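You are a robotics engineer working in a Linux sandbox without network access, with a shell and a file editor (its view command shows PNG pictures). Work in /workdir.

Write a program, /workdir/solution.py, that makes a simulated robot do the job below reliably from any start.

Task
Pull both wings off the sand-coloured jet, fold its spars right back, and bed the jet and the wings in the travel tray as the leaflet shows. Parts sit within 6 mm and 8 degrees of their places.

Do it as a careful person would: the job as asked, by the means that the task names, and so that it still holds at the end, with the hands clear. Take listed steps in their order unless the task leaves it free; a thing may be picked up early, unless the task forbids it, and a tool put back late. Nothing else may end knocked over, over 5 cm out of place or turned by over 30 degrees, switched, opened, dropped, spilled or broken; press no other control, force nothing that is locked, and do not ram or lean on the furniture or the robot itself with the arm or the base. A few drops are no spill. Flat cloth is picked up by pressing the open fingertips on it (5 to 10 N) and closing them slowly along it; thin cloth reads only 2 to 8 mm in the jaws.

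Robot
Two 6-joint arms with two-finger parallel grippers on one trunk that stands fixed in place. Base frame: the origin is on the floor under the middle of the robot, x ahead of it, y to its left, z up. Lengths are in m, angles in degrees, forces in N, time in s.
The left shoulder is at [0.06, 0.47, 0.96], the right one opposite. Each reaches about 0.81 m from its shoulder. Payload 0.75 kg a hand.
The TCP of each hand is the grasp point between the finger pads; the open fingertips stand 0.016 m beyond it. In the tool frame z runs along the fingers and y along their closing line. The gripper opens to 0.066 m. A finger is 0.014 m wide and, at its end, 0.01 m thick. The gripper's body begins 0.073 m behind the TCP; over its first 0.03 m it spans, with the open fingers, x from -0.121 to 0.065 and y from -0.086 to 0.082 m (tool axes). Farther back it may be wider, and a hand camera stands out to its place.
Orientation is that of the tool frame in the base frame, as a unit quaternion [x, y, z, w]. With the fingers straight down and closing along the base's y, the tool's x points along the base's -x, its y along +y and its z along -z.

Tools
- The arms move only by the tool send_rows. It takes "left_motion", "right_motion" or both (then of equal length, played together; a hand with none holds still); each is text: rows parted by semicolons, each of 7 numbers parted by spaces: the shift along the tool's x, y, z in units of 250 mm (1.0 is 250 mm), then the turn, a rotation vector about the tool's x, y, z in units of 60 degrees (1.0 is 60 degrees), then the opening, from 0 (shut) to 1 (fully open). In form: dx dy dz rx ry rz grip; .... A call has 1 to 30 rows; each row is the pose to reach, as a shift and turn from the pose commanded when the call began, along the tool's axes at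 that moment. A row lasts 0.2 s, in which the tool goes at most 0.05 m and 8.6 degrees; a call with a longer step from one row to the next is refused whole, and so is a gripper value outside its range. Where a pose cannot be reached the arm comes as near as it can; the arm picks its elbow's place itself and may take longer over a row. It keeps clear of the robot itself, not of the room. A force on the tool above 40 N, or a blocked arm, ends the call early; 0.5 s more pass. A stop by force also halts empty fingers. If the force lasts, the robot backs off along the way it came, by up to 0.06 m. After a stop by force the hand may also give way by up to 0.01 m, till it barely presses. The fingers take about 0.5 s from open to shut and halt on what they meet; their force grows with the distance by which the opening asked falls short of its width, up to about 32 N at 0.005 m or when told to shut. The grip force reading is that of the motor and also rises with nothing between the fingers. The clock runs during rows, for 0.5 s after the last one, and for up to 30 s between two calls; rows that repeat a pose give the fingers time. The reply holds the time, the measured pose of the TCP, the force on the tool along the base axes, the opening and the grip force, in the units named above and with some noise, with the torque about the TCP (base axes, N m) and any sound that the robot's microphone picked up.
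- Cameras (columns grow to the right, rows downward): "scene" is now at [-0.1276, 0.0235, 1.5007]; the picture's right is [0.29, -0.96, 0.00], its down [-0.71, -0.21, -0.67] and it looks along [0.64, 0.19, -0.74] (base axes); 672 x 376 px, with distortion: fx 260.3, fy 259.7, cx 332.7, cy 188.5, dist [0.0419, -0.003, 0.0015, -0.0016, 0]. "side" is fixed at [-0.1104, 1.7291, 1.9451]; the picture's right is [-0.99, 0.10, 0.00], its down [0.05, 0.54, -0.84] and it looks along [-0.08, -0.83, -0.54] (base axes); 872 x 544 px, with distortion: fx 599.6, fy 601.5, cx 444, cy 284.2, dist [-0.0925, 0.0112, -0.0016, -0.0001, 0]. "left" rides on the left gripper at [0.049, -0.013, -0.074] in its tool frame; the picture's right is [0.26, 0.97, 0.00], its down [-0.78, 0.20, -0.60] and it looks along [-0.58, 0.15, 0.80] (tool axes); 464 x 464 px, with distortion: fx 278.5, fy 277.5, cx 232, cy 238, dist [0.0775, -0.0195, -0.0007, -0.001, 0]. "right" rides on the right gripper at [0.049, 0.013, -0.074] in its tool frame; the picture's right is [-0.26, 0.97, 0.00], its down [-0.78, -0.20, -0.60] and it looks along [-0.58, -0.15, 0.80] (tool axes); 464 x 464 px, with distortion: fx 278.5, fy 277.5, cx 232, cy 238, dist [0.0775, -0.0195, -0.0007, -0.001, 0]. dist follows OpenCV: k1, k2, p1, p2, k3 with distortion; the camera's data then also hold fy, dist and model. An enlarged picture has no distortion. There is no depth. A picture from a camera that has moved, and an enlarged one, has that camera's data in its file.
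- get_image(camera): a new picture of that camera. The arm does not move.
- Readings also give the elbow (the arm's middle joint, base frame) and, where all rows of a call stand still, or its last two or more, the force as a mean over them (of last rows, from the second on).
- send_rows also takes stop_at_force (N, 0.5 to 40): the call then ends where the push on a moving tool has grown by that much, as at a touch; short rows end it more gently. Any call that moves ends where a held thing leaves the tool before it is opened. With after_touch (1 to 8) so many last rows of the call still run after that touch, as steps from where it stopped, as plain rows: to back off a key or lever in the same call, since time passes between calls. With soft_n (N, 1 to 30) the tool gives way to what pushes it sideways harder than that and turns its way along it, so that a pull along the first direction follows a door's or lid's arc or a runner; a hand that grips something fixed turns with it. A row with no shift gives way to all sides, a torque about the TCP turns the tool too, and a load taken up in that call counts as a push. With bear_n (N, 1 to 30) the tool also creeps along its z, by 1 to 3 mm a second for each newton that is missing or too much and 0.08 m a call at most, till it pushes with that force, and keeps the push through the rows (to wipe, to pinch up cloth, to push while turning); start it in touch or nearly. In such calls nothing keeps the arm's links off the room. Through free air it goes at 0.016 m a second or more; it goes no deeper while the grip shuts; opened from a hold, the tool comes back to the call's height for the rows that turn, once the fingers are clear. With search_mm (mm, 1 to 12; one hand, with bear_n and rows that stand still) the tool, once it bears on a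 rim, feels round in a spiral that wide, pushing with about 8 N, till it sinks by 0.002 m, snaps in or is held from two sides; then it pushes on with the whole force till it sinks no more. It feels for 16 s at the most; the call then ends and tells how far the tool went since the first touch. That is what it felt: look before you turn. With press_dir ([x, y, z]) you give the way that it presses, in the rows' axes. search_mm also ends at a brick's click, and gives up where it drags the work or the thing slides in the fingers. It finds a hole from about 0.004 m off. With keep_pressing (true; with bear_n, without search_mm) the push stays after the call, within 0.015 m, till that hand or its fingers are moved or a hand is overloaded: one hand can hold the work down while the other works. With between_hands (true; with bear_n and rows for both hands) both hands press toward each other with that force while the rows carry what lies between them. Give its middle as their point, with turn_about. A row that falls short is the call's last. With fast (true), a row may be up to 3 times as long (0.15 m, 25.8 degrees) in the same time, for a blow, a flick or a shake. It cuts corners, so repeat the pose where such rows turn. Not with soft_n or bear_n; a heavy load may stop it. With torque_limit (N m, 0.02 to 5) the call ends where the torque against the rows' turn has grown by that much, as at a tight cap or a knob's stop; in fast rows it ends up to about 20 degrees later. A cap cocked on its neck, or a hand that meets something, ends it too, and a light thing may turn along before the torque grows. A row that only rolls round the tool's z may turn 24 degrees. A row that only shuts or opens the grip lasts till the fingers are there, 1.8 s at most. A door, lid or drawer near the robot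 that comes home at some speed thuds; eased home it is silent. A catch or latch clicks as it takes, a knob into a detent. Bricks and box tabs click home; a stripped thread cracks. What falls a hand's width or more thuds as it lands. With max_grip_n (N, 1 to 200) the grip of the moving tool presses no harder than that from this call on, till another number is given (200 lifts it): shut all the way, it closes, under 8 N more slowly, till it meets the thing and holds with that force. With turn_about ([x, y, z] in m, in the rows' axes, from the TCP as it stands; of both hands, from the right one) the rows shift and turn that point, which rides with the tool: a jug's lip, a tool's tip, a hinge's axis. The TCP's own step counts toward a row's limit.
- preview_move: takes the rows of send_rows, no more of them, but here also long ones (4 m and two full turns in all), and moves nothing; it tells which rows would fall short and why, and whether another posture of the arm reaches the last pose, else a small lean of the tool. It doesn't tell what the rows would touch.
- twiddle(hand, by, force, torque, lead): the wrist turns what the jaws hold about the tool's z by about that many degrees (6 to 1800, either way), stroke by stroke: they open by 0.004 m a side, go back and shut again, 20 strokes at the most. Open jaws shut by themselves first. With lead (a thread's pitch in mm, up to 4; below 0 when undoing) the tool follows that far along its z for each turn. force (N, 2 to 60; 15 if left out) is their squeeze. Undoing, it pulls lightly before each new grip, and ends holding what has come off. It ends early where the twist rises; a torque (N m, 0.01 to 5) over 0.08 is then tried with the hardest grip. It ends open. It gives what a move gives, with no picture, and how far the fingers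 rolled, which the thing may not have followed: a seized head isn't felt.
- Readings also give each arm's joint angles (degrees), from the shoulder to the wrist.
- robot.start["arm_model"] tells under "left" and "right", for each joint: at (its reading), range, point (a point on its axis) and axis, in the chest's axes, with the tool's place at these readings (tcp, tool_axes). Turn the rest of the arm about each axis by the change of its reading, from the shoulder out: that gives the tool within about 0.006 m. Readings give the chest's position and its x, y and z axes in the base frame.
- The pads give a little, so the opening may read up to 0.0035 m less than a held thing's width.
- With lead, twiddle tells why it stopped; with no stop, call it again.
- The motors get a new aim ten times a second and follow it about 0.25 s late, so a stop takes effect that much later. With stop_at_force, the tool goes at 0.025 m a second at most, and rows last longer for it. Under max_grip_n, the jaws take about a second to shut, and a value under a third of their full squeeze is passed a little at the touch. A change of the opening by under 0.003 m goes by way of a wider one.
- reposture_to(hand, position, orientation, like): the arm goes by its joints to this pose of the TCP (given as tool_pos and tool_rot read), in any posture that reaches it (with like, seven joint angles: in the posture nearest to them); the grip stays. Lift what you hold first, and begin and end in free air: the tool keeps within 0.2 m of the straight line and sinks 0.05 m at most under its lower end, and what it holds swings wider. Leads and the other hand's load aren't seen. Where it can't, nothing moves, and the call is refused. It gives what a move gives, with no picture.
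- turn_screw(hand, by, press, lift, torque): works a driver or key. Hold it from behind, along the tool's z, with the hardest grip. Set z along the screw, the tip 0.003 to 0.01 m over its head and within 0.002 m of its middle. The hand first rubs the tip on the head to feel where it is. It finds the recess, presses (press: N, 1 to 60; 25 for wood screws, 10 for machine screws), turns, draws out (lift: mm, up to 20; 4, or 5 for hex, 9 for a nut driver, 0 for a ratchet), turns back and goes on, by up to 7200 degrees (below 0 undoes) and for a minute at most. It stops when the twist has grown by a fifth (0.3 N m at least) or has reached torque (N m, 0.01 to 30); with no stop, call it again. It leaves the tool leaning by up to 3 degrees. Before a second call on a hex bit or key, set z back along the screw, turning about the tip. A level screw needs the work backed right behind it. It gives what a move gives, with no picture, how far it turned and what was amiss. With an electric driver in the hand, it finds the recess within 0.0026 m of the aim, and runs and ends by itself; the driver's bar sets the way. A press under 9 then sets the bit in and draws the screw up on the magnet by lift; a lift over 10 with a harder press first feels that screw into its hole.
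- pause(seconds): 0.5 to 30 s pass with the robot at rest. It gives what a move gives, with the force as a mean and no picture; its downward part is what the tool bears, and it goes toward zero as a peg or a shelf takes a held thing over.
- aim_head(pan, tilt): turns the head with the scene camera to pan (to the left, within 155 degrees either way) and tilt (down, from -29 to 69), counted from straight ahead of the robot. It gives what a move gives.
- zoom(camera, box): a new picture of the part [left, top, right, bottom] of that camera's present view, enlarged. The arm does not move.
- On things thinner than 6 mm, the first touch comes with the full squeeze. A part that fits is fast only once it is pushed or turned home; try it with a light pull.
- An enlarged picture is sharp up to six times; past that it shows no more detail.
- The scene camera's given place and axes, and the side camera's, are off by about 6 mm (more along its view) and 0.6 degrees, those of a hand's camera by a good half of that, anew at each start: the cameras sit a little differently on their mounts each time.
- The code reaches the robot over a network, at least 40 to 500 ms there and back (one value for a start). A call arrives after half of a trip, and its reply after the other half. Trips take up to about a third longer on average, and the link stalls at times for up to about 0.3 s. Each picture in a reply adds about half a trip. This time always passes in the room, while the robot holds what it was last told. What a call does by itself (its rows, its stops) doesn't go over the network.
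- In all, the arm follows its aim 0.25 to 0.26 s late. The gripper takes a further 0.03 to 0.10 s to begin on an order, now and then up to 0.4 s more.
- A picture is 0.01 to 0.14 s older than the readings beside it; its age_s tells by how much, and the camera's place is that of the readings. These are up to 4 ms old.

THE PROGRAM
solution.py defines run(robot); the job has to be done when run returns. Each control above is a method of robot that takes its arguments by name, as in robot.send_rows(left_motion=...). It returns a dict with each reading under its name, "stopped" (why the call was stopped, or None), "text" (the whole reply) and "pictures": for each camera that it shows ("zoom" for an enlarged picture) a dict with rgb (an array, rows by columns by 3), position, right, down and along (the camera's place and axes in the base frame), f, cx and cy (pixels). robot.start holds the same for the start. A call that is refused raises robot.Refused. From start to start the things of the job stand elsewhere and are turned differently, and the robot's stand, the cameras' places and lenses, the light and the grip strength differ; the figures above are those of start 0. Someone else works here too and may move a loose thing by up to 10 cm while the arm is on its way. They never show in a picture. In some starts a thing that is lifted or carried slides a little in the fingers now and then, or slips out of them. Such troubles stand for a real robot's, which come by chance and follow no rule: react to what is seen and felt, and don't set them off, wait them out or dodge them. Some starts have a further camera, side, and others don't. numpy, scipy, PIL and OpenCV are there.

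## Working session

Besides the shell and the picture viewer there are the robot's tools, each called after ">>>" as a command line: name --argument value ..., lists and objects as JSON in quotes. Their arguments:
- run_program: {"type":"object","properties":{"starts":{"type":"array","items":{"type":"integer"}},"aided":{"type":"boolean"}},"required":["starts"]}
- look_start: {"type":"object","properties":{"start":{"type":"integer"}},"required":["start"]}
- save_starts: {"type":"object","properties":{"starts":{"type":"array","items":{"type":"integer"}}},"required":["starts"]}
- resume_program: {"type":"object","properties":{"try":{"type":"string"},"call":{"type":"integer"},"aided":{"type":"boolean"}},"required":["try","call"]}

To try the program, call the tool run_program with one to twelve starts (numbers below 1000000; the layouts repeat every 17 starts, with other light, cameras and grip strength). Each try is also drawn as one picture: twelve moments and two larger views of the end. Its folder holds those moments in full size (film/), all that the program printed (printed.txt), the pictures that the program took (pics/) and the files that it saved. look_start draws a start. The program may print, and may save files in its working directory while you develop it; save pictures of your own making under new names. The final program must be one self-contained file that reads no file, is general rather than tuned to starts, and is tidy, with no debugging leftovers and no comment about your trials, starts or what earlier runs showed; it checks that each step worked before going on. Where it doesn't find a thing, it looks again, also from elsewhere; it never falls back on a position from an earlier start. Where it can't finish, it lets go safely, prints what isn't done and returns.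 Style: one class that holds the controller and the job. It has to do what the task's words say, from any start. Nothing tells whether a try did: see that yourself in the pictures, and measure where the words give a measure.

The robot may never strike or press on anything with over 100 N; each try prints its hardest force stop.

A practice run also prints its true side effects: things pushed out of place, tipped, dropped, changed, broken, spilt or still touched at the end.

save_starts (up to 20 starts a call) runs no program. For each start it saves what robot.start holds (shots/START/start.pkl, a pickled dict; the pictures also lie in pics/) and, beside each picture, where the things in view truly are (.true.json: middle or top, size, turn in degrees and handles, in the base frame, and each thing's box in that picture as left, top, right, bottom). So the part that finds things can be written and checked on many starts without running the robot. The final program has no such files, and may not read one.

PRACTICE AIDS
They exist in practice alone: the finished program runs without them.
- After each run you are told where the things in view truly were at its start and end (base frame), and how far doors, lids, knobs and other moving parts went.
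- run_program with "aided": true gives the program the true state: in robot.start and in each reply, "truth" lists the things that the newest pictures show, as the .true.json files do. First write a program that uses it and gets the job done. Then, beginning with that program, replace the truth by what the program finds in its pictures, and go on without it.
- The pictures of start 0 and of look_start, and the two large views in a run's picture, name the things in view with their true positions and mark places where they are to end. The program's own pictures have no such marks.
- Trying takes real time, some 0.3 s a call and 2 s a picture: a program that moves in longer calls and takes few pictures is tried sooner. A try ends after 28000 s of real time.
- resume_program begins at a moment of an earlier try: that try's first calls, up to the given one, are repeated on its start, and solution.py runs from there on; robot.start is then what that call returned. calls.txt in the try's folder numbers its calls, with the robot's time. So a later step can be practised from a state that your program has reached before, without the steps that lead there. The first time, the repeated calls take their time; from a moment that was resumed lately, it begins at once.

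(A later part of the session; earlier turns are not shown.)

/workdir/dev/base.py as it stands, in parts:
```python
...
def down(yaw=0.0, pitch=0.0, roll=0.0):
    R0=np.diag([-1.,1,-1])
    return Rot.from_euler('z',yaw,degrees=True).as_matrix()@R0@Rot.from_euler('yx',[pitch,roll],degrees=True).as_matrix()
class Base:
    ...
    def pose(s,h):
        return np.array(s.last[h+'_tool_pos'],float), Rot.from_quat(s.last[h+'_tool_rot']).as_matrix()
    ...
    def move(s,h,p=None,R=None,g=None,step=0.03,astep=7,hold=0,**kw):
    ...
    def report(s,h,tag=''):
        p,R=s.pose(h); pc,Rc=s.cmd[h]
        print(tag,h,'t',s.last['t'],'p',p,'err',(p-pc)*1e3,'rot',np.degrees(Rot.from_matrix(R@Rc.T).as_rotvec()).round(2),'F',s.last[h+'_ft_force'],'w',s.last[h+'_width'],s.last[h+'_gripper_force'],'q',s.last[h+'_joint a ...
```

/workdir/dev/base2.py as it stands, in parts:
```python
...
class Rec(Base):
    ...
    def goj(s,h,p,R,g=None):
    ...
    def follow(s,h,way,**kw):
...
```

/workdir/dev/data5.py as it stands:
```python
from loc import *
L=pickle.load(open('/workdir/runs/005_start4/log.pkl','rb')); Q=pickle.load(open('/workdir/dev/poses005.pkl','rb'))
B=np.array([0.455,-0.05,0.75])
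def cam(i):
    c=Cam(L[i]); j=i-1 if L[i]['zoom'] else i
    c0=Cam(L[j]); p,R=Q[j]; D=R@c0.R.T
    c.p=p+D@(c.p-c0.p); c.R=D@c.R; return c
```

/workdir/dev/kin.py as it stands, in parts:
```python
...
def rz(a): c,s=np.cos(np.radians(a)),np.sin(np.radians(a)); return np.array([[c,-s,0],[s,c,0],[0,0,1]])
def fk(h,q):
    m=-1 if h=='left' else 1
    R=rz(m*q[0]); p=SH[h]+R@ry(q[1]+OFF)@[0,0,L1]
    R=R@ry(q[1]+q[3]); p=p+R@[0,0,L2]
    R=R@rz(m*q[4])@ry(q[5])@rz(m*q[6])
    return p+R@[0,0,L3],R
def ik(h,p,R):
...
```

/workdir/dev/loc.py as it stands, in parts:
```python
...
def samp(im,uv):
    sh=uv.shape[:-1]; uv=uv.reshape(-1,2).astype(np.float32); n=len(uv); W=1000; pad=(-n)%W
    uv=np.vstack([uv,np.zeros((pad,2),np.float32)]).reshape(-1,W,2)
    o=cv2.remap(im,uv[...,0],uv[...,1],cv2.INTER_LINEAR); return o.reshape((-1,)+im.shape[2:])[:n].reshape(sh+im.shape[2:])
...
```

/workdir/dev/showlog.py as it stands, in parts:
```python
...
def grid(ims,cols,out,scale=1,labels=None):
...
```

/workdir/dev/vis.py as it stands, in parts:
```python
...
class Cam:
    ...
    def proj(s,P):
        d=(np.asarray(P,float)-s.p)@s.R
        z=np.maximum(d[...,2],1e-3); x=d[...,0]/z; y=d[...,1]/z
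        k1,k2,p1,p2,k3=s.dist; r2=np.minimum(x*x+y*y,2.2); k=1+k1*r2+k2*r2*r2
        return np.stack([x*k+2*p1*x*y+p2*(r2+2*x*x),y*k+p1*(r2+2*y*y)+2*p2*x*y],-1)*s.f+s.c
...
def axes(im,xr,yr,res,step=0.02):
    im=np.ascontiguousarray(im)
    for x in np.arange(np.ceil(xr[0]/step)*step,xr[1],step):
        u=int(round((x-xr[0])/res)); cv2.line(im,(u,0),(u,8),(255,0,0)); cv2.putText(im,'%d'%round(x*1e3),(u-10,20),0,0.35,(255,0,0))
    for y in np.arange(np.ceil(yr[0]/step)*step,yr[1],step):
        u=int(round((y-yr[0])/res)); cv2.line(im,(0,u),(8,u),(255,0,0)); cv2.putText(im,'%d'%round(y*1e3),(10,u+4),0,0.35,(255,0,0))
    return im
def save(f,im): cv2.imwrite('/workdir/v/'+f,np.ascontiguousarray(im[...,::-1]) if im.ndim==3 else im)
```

View /workdir/v/a.png

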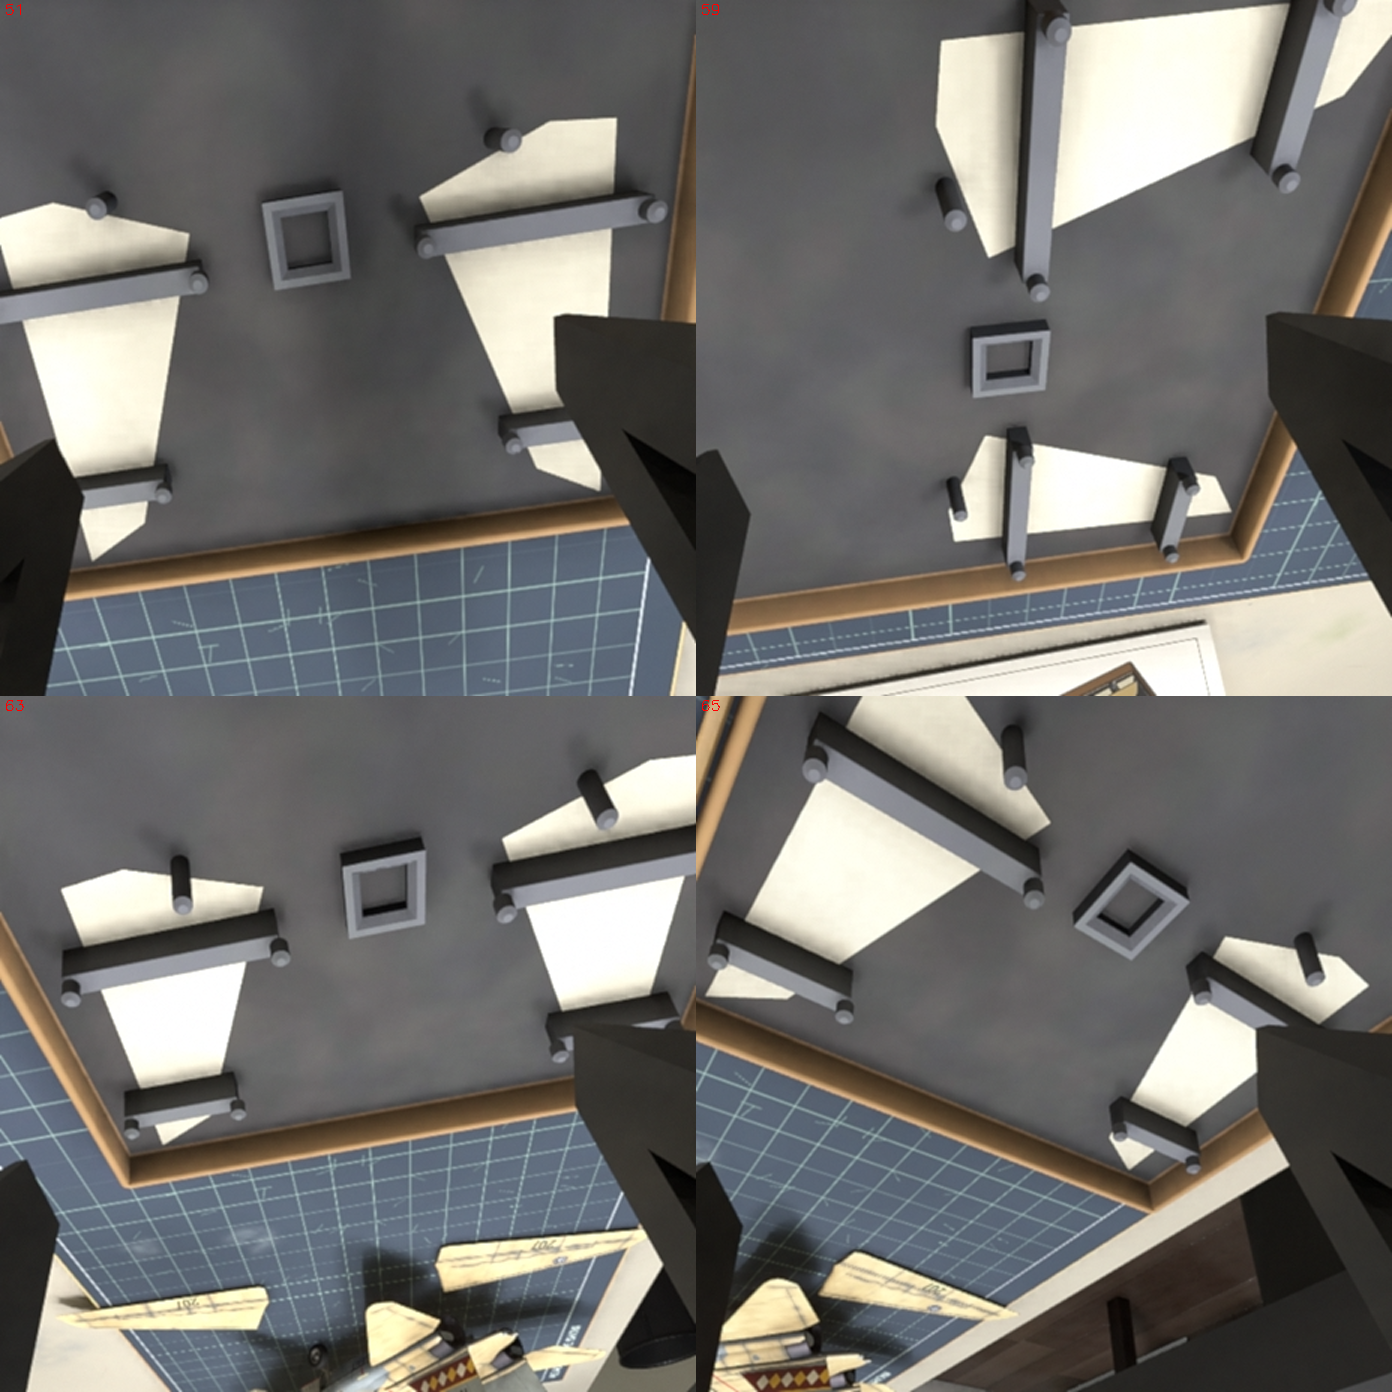

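```bash
cd /workdir/dev; cat >> data5.py <<'E'
def tri(obs):
    A=np.zeros((3,3)); b=np.zeros(3)
    for c,uv in obs:
        d=c.ray(np.array(uv,float)); M=np.eye(3)-np.outer(d,d); A+=M; b+=M@c.p
    P=np.linalg.solve(A,b); return P,max(np.linalg.norm(c.proj(P)-uv) for c,uv in obs)
E
cat > t5.py <<'E'
from data5 import *
T=np.array([0.435,-0.265,0.75])
def ob(pts):
    o=[]
    for u,v in pts:
        i=[51,59,63,65][(u>=696)+2*(v>=696)]; o.append((cam(i),(np.array([u%696,v%696])+.5)/1.5-.5))
    return o
for n,p in dict(p_rootT=[(616,118),(941,41)],p_kink=[(550,122),(937,126),(651,760)],p_rootL=[(421,197),(989,257),(503,839),(1223,937)],p_tipT=[(601,491),(1130,1169)],p_tipL=[(537,468),(1109,1138),(1343,96)],
 p_rootpeg=[(510,140),(955,218),(606,817),(1315,976)],p_longin=[(427,246),(1039,292),(505,912),(1203,994)],p_longout=[(656,210),(1057,31)],p_shortin=[(513,445),(1288,181),(559,1053),(1120,1132)],p_shortout=[(1345,5),(1193,1165)],
 s_rootT=[(954,541),(62,888)],s_kink=[(54,203),(125,869)],s_rootL=[(189,234),(986,436),(263,887),(1050,823)],s_tipT=[(92,561),(1231,512),(163,1144),(706,995)],s_tipL=[(145,523),(1216,477),(789,999)],
 s_rootpeg=[(97,208),(961,514),(183,905),(1015,778)],s_longin=[(199,283),(1027,461),(281,957),(1033,897)],s_longout=[(1018,574),(71,998),(814,770)],s_shortin=[(164,495),(1192,484),(238,1113),(844,1014)],s_shortout=[(1172,555),(132,1132),(718,961)],
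 n1=[(263,203),(342,867),(972,397),(1133,863)],n2=[(342,192),(425,850),(972,338),(1188,901)],n3=[(350,278),(425,921),(1049,331),(1131,960)],n4=[(274,290),(348,938),(1045,392),(1074,923)],
 bar_long_s=[(278,933),(1040,872)],bar_short_s=[(238,1094),(852,990)],corner_s=[(1243,562),(131,1188)],cornerfloor_s=[(1231,536),(130,1160)]).items():
    P,e=tri(ob(p)); print(n,((P-T)*1e3).round(1),'%.1f'%e)
E
python3 t5.py
```

```text
p_rootT [-98.8  67.5   6. ] 2.4
p_kink [-78.7  65.5   7. ] 2.2
p_rootL [-38.2  80.5   6.9] 1.5
p_tipT [-104.3  196.7    6.7] 0.6
p_tipL [-78.4 182.8   7.4] 1.3
p_rootpeg [-61.5  67.1  24.6] 3.0
p_longin [-36.1  92.2  24.9] 2.8
p_longout [-105.5   92.6   24.2] 3.1
p_shortin [-63.9 163.2  24.2] 2.7
p_shortout [-107.4  163.3   24.8] 3.5
s_rootT [96.7 66.   9.3] 1.2
s_kink [76.4 64.5  8.2] 0.3
s_rootL [36.9 79.9  7.8] 1.5
s_tipT [102.5 196.2   8.1] 1.4
s_tipL [ 76.7 182.3   8.3] 1.5
s_rootpeg [59.9 66.9 26.1] 1.7
s_longin [34.9 92.2 25.6] 1.9
s_longout [104.   91.8  26.5] 1.5
s_shortin [ 62.5 163.5  24.1] 1.6
s_shortout [106.3 162.9  25.8] 1.0
n1 [11.6 73.6 14.2] 1.8
n2 [-13.   74.2  13.3] 1.2
n3 [-13.1 100.   13.6] 1.4
n4 [12.4 99.8 14.1] 2.8
bar_long_s [34.7 88.4 18.5] 1.8
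bar_short_s [ 61.9 158.6  18.3] 2.8
corner_s [118.5 199.7  26.5] 0.5
cornerfloor_s [118.9 200.1  10.5] 0.2
```

```bash
cd /workdir/dev; cat > t6.py <<'E'
from data5 import *
J=np.array([0.497,0.278,0.75]); RJ=rz(-42.9)
fm=np.max([L[i]['rgb'].max(2) for i in range(4,42,2)],0)<75
fm=cv2.morphologyEx(fm.astype(np.uint8),cv2.MORPH_CLOSE,np.ones((5,5))); 
cs,_=cv2.findContours(fm,cv2.RETR_EXTERNAL,cv2.CHAIN_APPROX_SIMPLE)
for c in cs:
    if cv2.contourArea(c)>1000: cv2.fillPoly(fm,[cv2.convexHull(c)],1)
fm=cv2.dilate(fm,np.ones((7,7)))
xs=np.arange(-0.12,0.1201,0.001); ys=np.arange(-0.2,0.2001,0.001); zs=np.arange(0,0.105,0.001)
views=[(cam(i),cam(i-i%2)) for i in range(4,32)]
cost=[]
for z in zs:
    P=np.stack(np.broadcast_arrays(xs[:,None],ys[None,:],z),-1)@RJ.T+J
    S=[];M=[]
    for c,c0 in views:
        uv=c.proj(P); m=(uv>1).all(-1)&(uv<462).all(-1)&(samp(fm,c0.proj(P))==0)
        g=samp(c.rgb.astype(np.float32),uv); S.append(np.log(g+20)); M.append(m)
    S=np.array(S); M=np.array(M)[...,None]
    med=np.nanmedian(np.where(M,S,np.nan),0)
    d=np.minimum(np.abs(S-med).sum(-1),0.5)
    cost.append(cv2.GaussianBlur(((d*M[...,0]).sum(0)/np.maximum(M[...,0].sum(0),1)).astype(np.float32),(0,0),1.5))
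    if z==0: cols=[]
    cols.append(np.nan_to_num(np.exp(med)-20).clip(0,255).astype(np.uint8))
cost=np.array(cost); k=cost.argmin(0); cols=np.array(cols)
im=np.take_along_axis(cols,k[None,...,None],0)[0]
np.savez('jetmap.npz',k=k,im=im,cost=cost.min(0))
hm=cv2.applyColorMap((k*255/80).clip(0,255).astype(np.uint8),cv2.COLORMAP_TURBO)[...,::-1]
o=[axes(cv2.resize(a,None,fx=3,fy=3,interpolation=cv2.INTER_CUBIC),(-0.2,0.2),(-0.12,0.12),0.001/3) for a in(im,hm)]
save('a.png',np.vstack(o))
print(k[120,::10]); print(k[150,::10]); print(k[90,::10]); print(k[190,::10]); print(k[::8,180]);print(k[::8,130]); print(k[::8,50])
E
time python3 t6.py 2>&1 | grep -v -i warn
```

```text
[ 23  32  42  47  52  45  39  44  45  55  52  50  49  58  59  58  63  59  55  57  58  56  51  60  61  13  66  66  69  67  69  68  64  60  55  47 104  74  95  85 101]
[ 87  92  82  92   0  80   0  16   2  55  48  47   3  52  53  52  53  50  53  53  53  52  52  52  51  50  49  33  44  23  17  17  89 104 104  89  75 104  35  58  82]
[104  57  80  72  77  92  78  78   2  51  52  48  44  52  54  50  53  50   1  53  53  50  53  52  51  51  24  44   0   1 104 104   0   0   0  90  91  86  76  73  68]
[ 44  64  69  21  51  41  40  68   1  21  22  42  81  98  93  48  48   8   9  58  44  50  44  35  32  27  22  15  18 101  82  77  71  54  56  60  78  52  52 104 103]
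[17 25  0  1 12 33 88 53 53 53 19 53 53 54 54 55 54 54 54 53 52 53 52 52  0 50 45 31 24 31 32]
[ 49  46  76  23  33  49  38  65  62   0  49  51  20  60  52  58  52  52  35  51  51   0  71 101  97  66  62  41   0  44   9]
[50 32 40 20 80 39 45 42 44 50 43 45 31 49 53 45 43 44 44 18 39 14 57 50 40 31 59  0 29 26 28]
real	3m36.952s
user	3m17.803s
sys	0m11.599s
```

View /workdir/v/a.png

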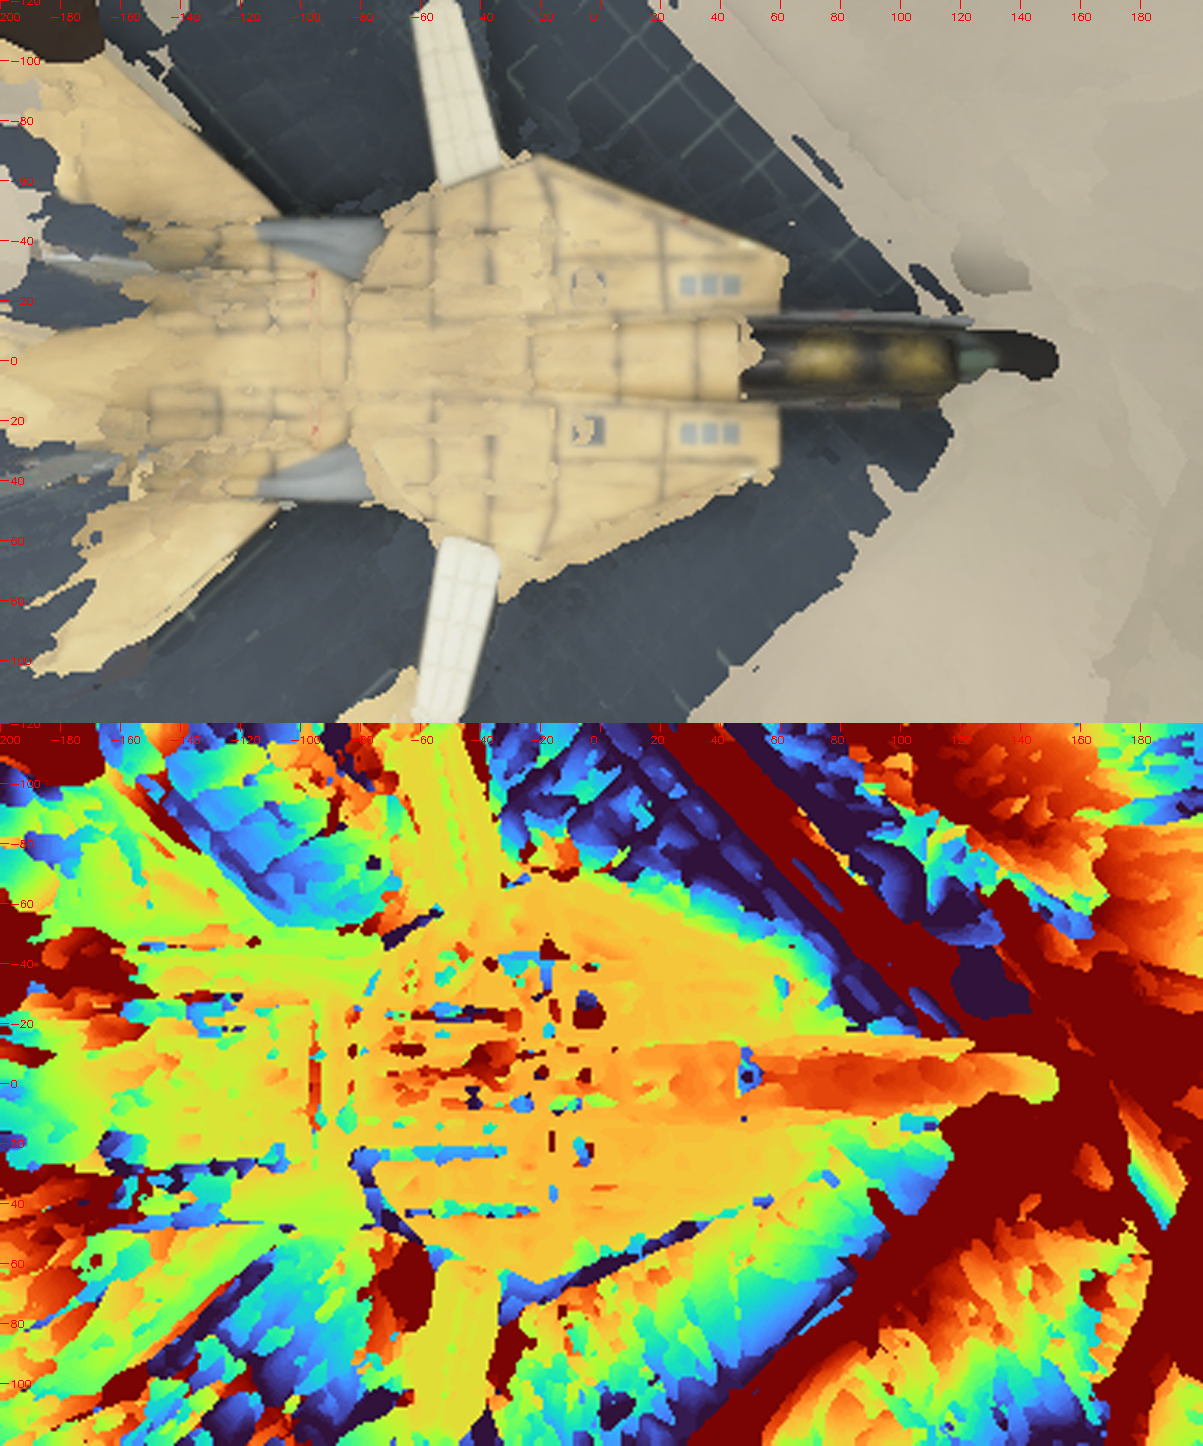

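```bash
cd /workdir
cat dev/base.py dev/kin.py dev/base2.py > solution.py; cat >> solution.py <<'E'
def run(robot):
    b=Rec(robot); log=[]
    rng=np.random.default_rng(0)
    b.move('right',[0.25,-0.55,1.05],down(0))
    h='left'
    for p,R in [([0.4,0.25,0.95],down(0)),([0.55,0.15,0.93],down(-30,25)),([0.33,0.3,0.95],down(-90,-10))]:
        b.goj(h,np.array(p),R); q=ik(h,*b.cmd[h]); qb=q.copy()
        for k in range(26):
            s=[0.15,0.3,0.6,1.5][rng.integers(4)]
            if k%2==0: d=rng.choice([-1,1],7)
            q=q+d*s*np.array([1,1,0,1,2,2,2])
            q=qb+np.clip(q-qb,-4,4)
            hold=[0,3][k%3==0]
            b.follow(h,[fk(h,q)]*(2+hold))
            m=ik(h,*b.pose(h)); t=b.last['t']
            m2=m
            if k%5==0:
                b.last=robot.pause(seconds=2); m2=ik(h,*b.pose(h))
            log.append((q.copy(),m,m2,hold,b.last[h+'_ft_force'],t))
    pickle.dump(log,open('j.pkl','wb'))
E
```

```text
(no output)
```

>>> run_program --starts '[4,9]'

```text
start 4: the program crashed; ended at 58 s after 34 calls; force stops 0; side effects: none; picture: runs/006_start4/film.png
truly, at the start (base frame, m): sand-coloured jet middle [0.497, 0.278, 0.8], turned -133.0 degrees; sand-coloured port wing middle [0.347, 0.118, 0.753], turned -101.0 degrees; sand-coloured starboard wing middle [0.585, 0.119, 0.753], turned -90.0 degrees; travel board middle [0.455, -0.05, 0.747], turned -90.0 degrees; port stub spar middle [0.405, 0.298, 0.797], turned to 0.0 degrees (shut 48.0, open 0.0); travel tray middle [0.435, -0.265, 0.763], turned -90.0 degrees; starboard stub spar middle [0.524, 0.187, 0.797], turned to 0.0 degrees (shut 48.0, open 0.0)
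truly, at the end (base frame, m): sand-coloured jet middle [0.497, 0.278, 0.8], turned -133.0 degrees; sand-coloured port wing middle [0.347, 0.118, 0.753], turned -101.0 degrees; sand-coloured starboard wing middle [0.585, 0.119, 0.753], turned -90.0 degrees; port stub spar middle [0.405, 0.298, 0.797], turned to 0.0 degrees (shut 48.0, open 0.0); starboard stub spar middle [0.524, 0.187, 0.797], turned to 0.0 degrees (shut 48.0, open 0.0); travel board middle [0.455, -0.05, 0.747], turned -90.0 degrees; travel tray middle [0.435, -0.265, 0.763], turned -90.0 degrees
truly, parts that move: port stub spar turns from 48 (shut) to 0 (open) degrees: 0 at the start, 0 to 0 on the way, 0 at the end; starboard stub spar turns from 48 (shut) to 0 (open) degrees: 0 at the start, 0 to 0 on the way, 0 at the end
Traceback (most recent call last):
  File "solution.py", line 113, in run
    b.goj(h,np.array(p),R); q=ik(h,*b.cmd[h]); qb=q.copy()
    ~~~~~^^^^^^^^^^^^^^^^^
  File "solution.py", line 93, in goj
    n=int(max(np.abs(q1-q0).max()/5,np.linalg.norm(p-p0)/0.03,2))+1
                     ~~^~~
TypeError: unsupported operand type(s) for -: 'NoneType' and 'float'

start 9: the program crashed; ended at 62 s after 34 calls; force stops 0; side effects: none; picture: runs/006_start9/film.png
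truly, at the start (base frame, m): sand-coloured jet middle [0.574, 0.248, 0.8], turned -86.0 degrees; sand-coloured port wing middle [0.445, 0.118, 0.753], turned -84.0 degrees; sand-coloured starboard wing middle [0.717, 0.137, 0.753], turned -132.0 degrees; travel board middle [0.555, -0.05, 0.747], turned -90.0 degrees; travel tray middle [0.535, -0.265, 0.763], turned -90.0 degrees; port stub spar middle [0.496, 0.194, 0.797], turned to 0.0 degrees (shut 48.0, open 0.0)
truly, at the end (base frame, m): sand-coloured jet middle [0.574, 0.248, 0.8], turned -86.0 degrees; sand-coloured port wing middle [0.445, 0.118, 0.753], turned -84.0 degrees; sand-coloured starboard wing middle [0.717, 0.137, 0.753], turned -132.0 degrees; port stub spar middle [0.496, 0.194, 0.797], turned to 0.0 degrees (shut 48.0, open 0.0); starboard stub spar middle [0.659, 0.206, 0.797], turned to 0.0 degrees (shut 48.0, open 0.0); travel board middle [0.555, -0.05, 0.747], turned -90.0 degrees
truly, parts that move: port stub spar turns from 48 (shut) to 0 (open) degrees: 0 at the start, 0 to 0 on the way, 0 at the end; starboard stub spar turns from 48 (shut) to 0 (open) degrees: 0 at the start, 0 to 0 on the way, 0 at the end
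Traceback (most recent call last):
  File "solution.py", line 113, in run
    b.goj(h,np.array(p),R); q=ik(h,*b.cmd[h]); qb=q.copy()
    ~~~~~^^^^^^^^^^^^^^^^^
  File "solution.py", line 93, in goj
    n=int(max(np.abs(q1-q0).max()/5,np.linalg.norm(p-p0)/0.03,2))+1
                     ~~^~~
TypeError: unsupported operand type(s) for -: 'NoneType' and 'float'
```

```bash
cd /workdir; sed -i 's/for p,R in \[(\[0.4,0.25,0.95\].*$/for p,R in [fk(h,np.array(q,float)) for q in ([30,15,0,95,0,70,30],[32,48,0,45,10,60,-20],[30,-10,0,125,-30,50,100])]:/' solution.py; grep -n "for p,R in \[fk" solution.py; cd dev; python3 -c "
from kin import *
for q in ([30,15,0,95,0,70,30],[32,48,0,45,10,60,-20],[30,-10,0,125,-30,50,100]): print(fk('left',q)[0])"
```

```text
112:    for p,R in [fk(h,np.array(q,float)) for q in ([30,15,0,95,0,70,30],[32,48,0,45,10,60,-20],[30,-10,0,125,-30,50,100])]:
[0.42155792 0.26125444 0.9316055 ]
[0.59832965 0.09814845 0.92485485]
[0.39216567 0.36667925 0.96445237]
```

>>> run_program --starts '[4,9]' --aided true

```text
start 4: the program ran to its end; ended at 171 s after 100 calls; force stops 0; side effects: none; picture: runs/007_start4/film.png
truly, at the start (base frame, m): sand-coloured jet middle [0.497, 0.278, 0.8], turned -133.0 degrees; sand-coloured port wing middle [0.347, 0.118, 0.753], turned -101.0 degrees; sand-coloured starboard wing middle [0.585, 0.119, 0.753], turned -90.0 degrees; travel board middle [0.455, -0.05, 0.747], turned -90.0 degrees; port stub spar middle [0.405, 0.298, 0.797], turned to 0.0 degrees (shut 48.0, open 0.0); travel tray middle [0.435, -0.265, 0.763], turned -90.0 degrees; starboard stub spar middle [0.524, 0.187, 0.797], turned to 0.0 degrees (shut 48.0, open 0.0)
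truly, at the end (base frame, m): sand-coloured jet middle [0.497, 0.278, 0.8], turned -133.0 degrees; sand-coloured port wing middle [0.347, 0.118, 0.753], turned -101.0 degrees; sand-coloured starboard wing middle [0.585, 0.119, 0.753], turned -90.0 degrees; port stub spar middle [0.405, 0.298, 0.797], turned to 0.0 degrees (shut 48.0, open 0.0); starboard stub spar middle [0.524, 0.187, 0.797], turned to 0.0 degrees (shut 48.0, open 0.0); travel tray middle [0.435, -0.265, 0.763], turned -90.0 degrees
truly, parts that move: port stub spar turns from 48 (shut) to 0 (open) degrees: 0 at the start, 0 to 0 on the way, 0 at the end; starboard stub spar turns from 48 (shut) to 0 (open) degrees: 0 at the start, 0 to 0 on the way, 0 at the end

start 9: the program ran to its end; ended at 178 s after 100 calls; force stops 0; side effects: none; picture: runs/007_start9/film.png
truly, at the start (base frame, m): sand-coloured jet middle [0.574, 0.248, 0.8], turned -86.0 degrees; sand-coloured port wing middle [0.445, 0.118, 0.753], turned -84.0 degrees; sand-coloured starboard wing middle [0.717, 0.137, 0.753], turned -132.0 degrees; travel board middle [0.555, -0.05, 0.747], turned -90.0 degrees; travel tray middle [0.535, -0.265, 0.763], turned -90.0 degrees; port stub spar middle [0.496, 0.194, 0.797], turned to 0.0 degrees (shut 48.0, open 0.0)
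truly, at the end (base frame, m): sand-coloured jet middle [0.574, 0.248, 0.8], turned -86.0 degrees; sand-coloured port wing middle [0.445, 0.118, 0.753], turned -84.0 degrees; sand-coloured starboard wing middle [0.717, 0.137, 0.753], turned -132.0 degrees; port stub spar middle [0.496, 0.194, 0.797], turned to 0.0 degrees (shut 48.0, open 0.0); starboard stub spar middle [0.659, 0.206, 0.797], turned to 0.0 degrees (shut 48.0, open 0.0)
truly, parts that move: port stub spar turns from 48 (shut) to 0 (open) degrees: 0 at the start, 0 to 0 on the way, 0 at the end; starboard stub spar turns from 48 (shut) to 0 (open) degrees: 0 at the start, 0 to 0 on the way, 0 at the end
```

```bash
cd /workdir/dev; cat > plot.py <<'E'
import numpy as np, cv2
COL=[(200,0,0),(0,140,0),(0,0,220),(160,120,0),(150,0,150),(0,140,140)]
def plot(series,title='',W=560,H=220,dots=False):
    im=np.full((H,W,3),255,np.uint8)
    series=[(np.arange(len(s)),s) if not isinstance(s,tuple) else s for s in series]
    X=np.concatenate([s[0] for s in series]);Y=np.concatenate([s[1] for s in series])
    x0,x1,y0,y1=X.min(),X.max()+1e-9,Y.min(),Y.max()+1e-9
    f=lambda x,y:np.c_[40+(np.array(x)-x0)/(x1-x0)*(W-50),H-18-(np.array(y)-y0)/(y1-y0)*(H-36)].astype(np.int32)
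    for y in np.linspace(y0,y1,5): p=f([x0,x1],[y,y]); cv2.line(im,tuple(p[0]),tuple(p[1]),(220,220,220)); cv2.putText(im,'%.3g'%y,(0,p[0,1]+4),0,0.35,(0,0,0))
    for x in np.linspace(x0,x1,5): p=f([x],[y0]); cv2.putText(im,'%.3g'%x,(p[0,0]-10,H-3),0,0.35,(0,0,0))
    for k,(x,y) in enumerate(series):
        P=f(x,y)
        if not dots: cv2.polylines(im,[P],False,COL[k%6],1,cv2.LINE_AA)
        for p in P: cv2.circle(im,tuple(p),2 if dots else 1,COL[k%6],-1)
    cv2.putText(im,title,(50,12),0,0.45,(0,0,0)); return im
E
cat > t7.py <<'E'
import pickle,numpy as np
from plot import *; from showlog import grid
ims=[]
for j in (0,1,3,4,5,6):
  for s in (4,9):
    L=pickle.load(open(f'../runs/007_start{s}/j.pkl','rb'))
    q=np.array([l[0] for l in L]); m=np.array([l[1] for l in L]); m2=np.array([l[2] for l in L])
    base=np.repeat(q[::26],26,0)
    ims.append(plot([(q-base)[:,j],(m-base)[:,j],(m2-base)[:,j]],f'start {s} j{j}',W=800,H=190))
grid(ims,2,'../v/a.png')
E
python3 t7.py
```

```text
(no output)
```

View /workdir/v/a.png

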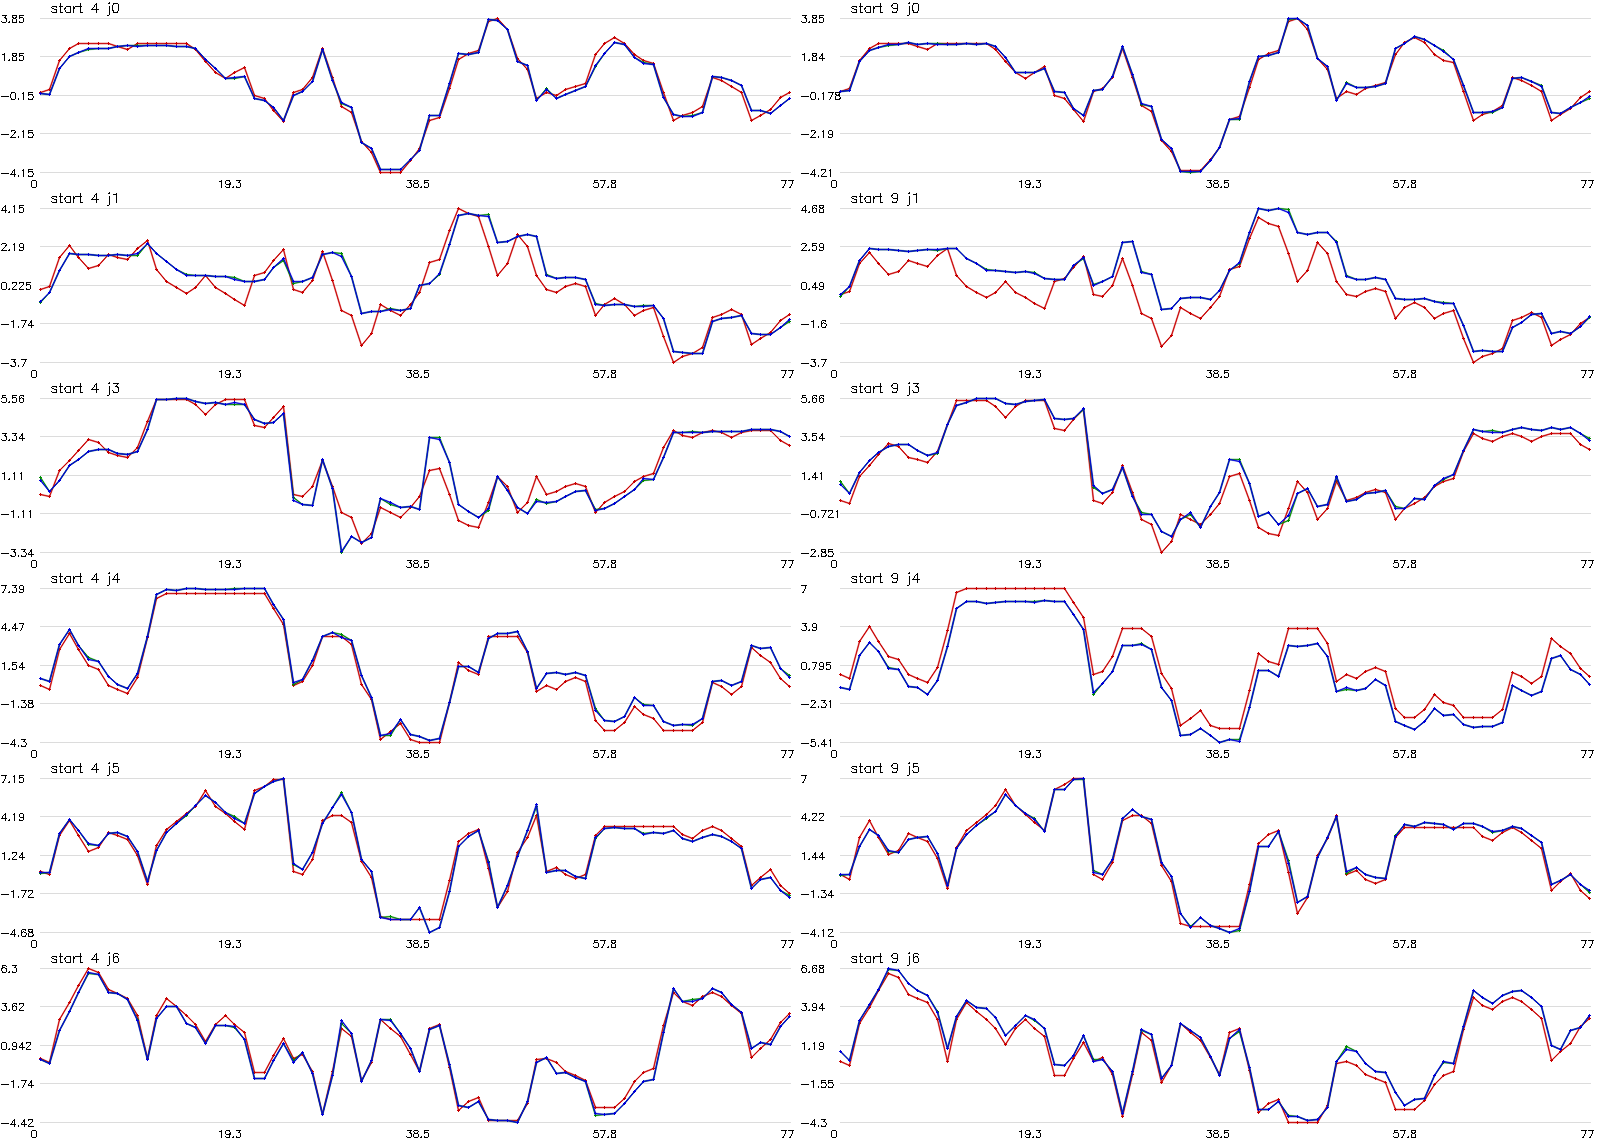

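```bash
cd /workdir/dev; python3 -c "
import pickle,numpy as np
from kin import *
np.set_printoptions(precision=2,suppress=True,linewidth=200)
L=pickle.load(open('../runs/007_start4/j.pkl','rb'))
for i in range(20,52):
    q,m,m2,hold,F,t=L[i]; dq=q-L[i-1][0]; p,R=fk('left',q); pm,Rm=fk('left',m)
    print(i,hold,'dq',dq[[0,1,3,5]],'e',(m-q)[[0,1,3,5]],'dp',((p-fk('left',L[i-1][0])[0])*1e3).round(1),'ep',((pm-p)*1e3).round(1),F,round(t-L[i-1][5],1))
"
```

```text
20 0 dq [ 0.3 -0.3  0.  -0.6] e [-0.3   1.11 -0.31  0.36] dp [ 0.9 -2.9  1.8] ep [ 0.1  1.1 -6.1] [4.2, -2.2, -1.4] 1.2
21 3 dq [ 0.3 -0.3  0.  -0.6] e [-0.49  1.22 -0.32  0.46] dp [ 0.8 -2.9  1.9] ep [ 0.4  2.2 -6.7] [2.2, 0.1, -1.9] 4.5
22 0 dq [-1.5  1.5 -1.5  3. ] e [-0.11 -0.28  0.31 -0.21] dp [ 2.8 10.1 -2.6] ep [-0.8  0.1  0.5] [-2.5, 2.1, -0.5] 1.2
23 0 dq [-0.15  0.15 -0.15  0.3 ] e [-0.06 -0.33  0.25 -0.03] dp [ 0.3  1.  -0.2] ep [-1.2 -0.2  1.3] [-4.2, 1.8, -0.4] 1.2
24 3 dq [-0.6  0.6  0.6  0.5] e [ 0.17 -0.35 -0.32 -0.1 ] dp [-0.8  9.8 -6.5] ep [ 1.  -3.2  3.7] [0.3, -0.8, 1.9] 1.7
25 0 dq [-0.6  0.6  0.6  0. ] e [ 0.06 -0.56 -0.38  0.08] dp [ 0.5  9.  -6.6] ep [ 1.3 -2.8  5.4] [0.4, -0.5, 0.6] 1.2
26 3 dq [  2.2  29.3 -53.7 -14.3] e [-0.16  0.3  -0.19  0.48] dp [ 210.9 -179.9   35.8] ep [-0.   1.7 -2.8] [-4.2, 2.9, -1.0] 7.4
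27 0 dq [ 0.15 -0.15 -0.15 -0.3 ] e [-0.13  0.57 -0.45  0.46] dp [-0.1 -2.9  3.4] ep [ 0.3  0.8 -4.1] [-0.3, -0.1, 0.3] 3.9
28 0 dq [0.6 0.6 0.6 1.2] e [-0.18  0.15 -1.12  0.52] dp [-11.2  -5.7 -12.1] ep [ 2.2 -0.5  5.4] [0.9, -0.5, 1.6] 1.2
29 3 dq [1.5 1.5 1.5 3. ] e [-0.04 -0.17  0.07 -0.26] dp [-28.1 -10.8 -29.1] ep [ 0.9 -0.1  1.8] [0.1, -0.1, 1.6] 1.7
30 0 dq [-1.5 -1.5 -1.5  0.4] e [-0.16  1.41 -0.1   0.6 ] dp [14.8 10.  25.9] ep [ -2.    2.  -15.5] [2.2, -1.7, -1.9] 1.2
31 0 dq [-1.5 -1.5 -1.5  0. ] e [ 0.14  2.88 -2.29  1.74] dp [14.8 10.6 26.8] ep [ -1.2  -2.4 -19.5] [1.2, -1.1, -1.6] 1.1
32 3 dq [-0.3 -0.3 -0.3 -0.6] e [ 0.27  2.   -1.07  0.79] dp [5.5 3.  5.9] ep [ -2.2  -3.6 -16.4] [7.5, -5.2, 0.4] 4.5
33 0 dq [-1.5 -1.5 -1.5 -3. ] e [-0.06  1.64  0.08  0.2 ] dp [26.  16.3 30.7] ep [ -1.1  -0.9 -19.4] [2.7, -2.0, -0.9] 1.2
34 0 dq [-0.6  0.6  0.6 -1.2] e [ 0.24  1.14 -0.27  0.49] dp [ 7.4  8.3 -9.6] ep [ -2.4  -2.7 -12.1] [0.1, -0.2, -0.9] 1.2
35 3 dq [-1.   1.5  1.5 -3. ] e [ 0.15 -0.38  0.52 -0.05] dp [ 14.4  16.3 -23.7] ep [-2.4 -1.6  1. ] [-3.9, 2.4, 0.9] 1.8
36 0 dq [ 0.  -0.3 -0.3 -0.2] e [0.15 0.08 0.46 0.2 ] dp [ 0.6 -2.2  6.2] ep [-2.2  0.2 -4.8] [-4.2, 2.2, -1.0] 1.1
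37 0 dq [ 0.  -0.3 -0.3  0. ] e [ 0.14  0.27  0.6  -0.04] dp [-0.  -1.9  5.9] ep [-2.7 -1.4 -7.3] [-4.4, 1.4, 0.0] 3.9
38 3 dq [0.6 0.6 0.6 0. ] e [ 0.04 -0.24  0.06 -0.01] dp [ -3.5  -2.2 -11.7] ep [-0.8 -1.2  2.5] [0.4, -0.5, 2.4] 1.8
39 0 dq [0.6 0.6 0.6 0. ] e [-0.08  0.34 -0.74  0.9 ] dp [ -5.1  -4.5 -11.3] ep [-0.6 -0.2 -0.2] [-6.2, 3.4, -0.5] 1.1
40 0 dq [1.5 1.5 1.5 0. ] e [ 0.23 -1.05  1.92 -0.98] dp [-14.3 -11.8 -27.8] ep [-4.  -0.9  0.4] [0.9, -1.9, 1.0] 1.2
41 3 dq [0.15 0.15 0.15 0.  ] e [ 0.06 -0.73  1.76 -0.63] dp [-1.5 -1.1 -2.8] ep [-3.9  0.8 -2.6] [-5.3, 3.1, -0.5] 1.7
42 0 dq [ 1.5  1.5 -1.5  3. ] e [ 0.24 -0.72  1.83 -0.87] dp [-19.1 -19.6 -10.6] ep [-4.1 -0.3 -2.8] [-6.8, 3.9, -0.2] 3.9
43 0 dq [ 1.5   1.15 -1.5   3.  ] e [ 0.32 -0.38  0.92 -0.45] dp [-19.9 -19.2  -5.6] ep [-2.9 -1.2 -1.4] [-6.9, 4.9, 0.1] 1.2
44 3 dq [ 0.3 -0.3 -0.3  0.6] e [-0.03  0.03  0.79 -0.23] dp [-1.6 -1.1  4.2] ep [-2.2  0.6 -5. ] [-4.8, 3.0, -0.1] 1.7
45 0 dq [ 0.15 -0.15 -0.15  0.3 ] e [-0.12  0.09  0.61 -0.12] dp [-0.8 -0.5  2.1] ep [-1.1  1.7 -4.8] [-5.8, 2.8, -1.2] 1.1
46 0 dq [ 1.5 -1.5  1.5 -3. ] e [ 0.1   1.61 -0.48  0.56] dp [-10.1 -23.   13.2] ep [ -2.1   0.2 -16.1] [5.2, -3.6, -0.7] 1.2
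47 3 dq [ 0.2 -1.5  1.5 -3. ] e [-0.12  1.68 -0.    0.02] dp [ 3.7 -3.9 11.6] ep [ -0.8   1.4 -19.2] [9.2, -6.5, 0.5] 4.5
48 0 dq [-0.6  0.6 -0.6  1.2] e [ 0.01  1.12 -0.24  0.49] dp [ 2.4  6.1 -4.7] ep [ -1.9   0.2 -11.9] [-2.8, 2.0, -1.0] 1.2
49 0 dq [-1.5  1.5 -1.5  3. ] e [-0.16 -0.11  0.3  -0.27] dp [  5.4  15.6 -11.4] ep [ 0.5  0.7 -0. ] [-3.9, 1.9, 0.5] 1.1
50 3 dq [-0.6 -0.6  0.6  1.2] e [ 0.23  0.6  -0.66  0.56] dp [ 1.3 11.   0.3] ep [-1.8 -2.4 -3.1] [-6.4, 3.6, -1.0] 1.7
51 0 dq [-1.5 -1.5  1.5  1.7] e [-0.09  1.98 -1.36  0.64] dp [ 6.4 26.1  2.9] ep [  0.8  -0.4 -13.9] [4.4, -3.2, 0.0] 1.2
```

```bash
cd /workdir; cat dev/base.py dev/kin.py dev/base2.py > solution.py; cat >> solution.py <<'E'
def run(robot):
    b=Rec(robot); log=[]
    rng=np.random.default_rng(0)
    b.move('right',[0.25,-0.55,1.05],down(0))
    h='left'
    for qq in ([30,20,0,100,0,60,30],[32,55,0,45,10,60,-20],[30,0,0,125,-30,50,100]):
        p,R=fk(h,np.array(qq,float)); p[2]=0.88
        b.goj(h,p+[0,0,0.03],R)
        r=robot.reposture_to(hand=h,position=list(map(float,p+[0,0,0.03])),orientation=list(map(float,Rot.from_matrix(R).as_quat()))); b.last=r; b.report(h,'repost')
        for k in range(4):
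            tp=p+np.r_[rng.uniform(-0.01,0.01,2),0]
            b.move(h,tp+[0,0,0.035],R); b.move(h,tp,R,step=0.01)
            s=''
            for it in range(7):
                pm,Rm=b.pose(h); e=tp-pm; w=Rot.from_matrix(R@Rm.T).as_rotvec()
                s+=' %s|%.1f'%(' '.join('%4.1f'%v for v in -e*1e3),np.degrees(np.linalg.norm(w)))+' ;'
                if k<2: b.move(h,b.cmd[h][0]+e,Rot.from_rotvec(w).as_matrix()@b.cmd[h][1],hold=1)
                else: b.move(h,b.cmd[h][0],b.cmd[h][1],hold=4) if it<2 else b.move(h,b.cmd[h][0]+e*[1,1,0]*0.8+[0,0,-0.002],b.cmd[h][1],hold=1)
            print(s)
E
```

```text
(no output)
```

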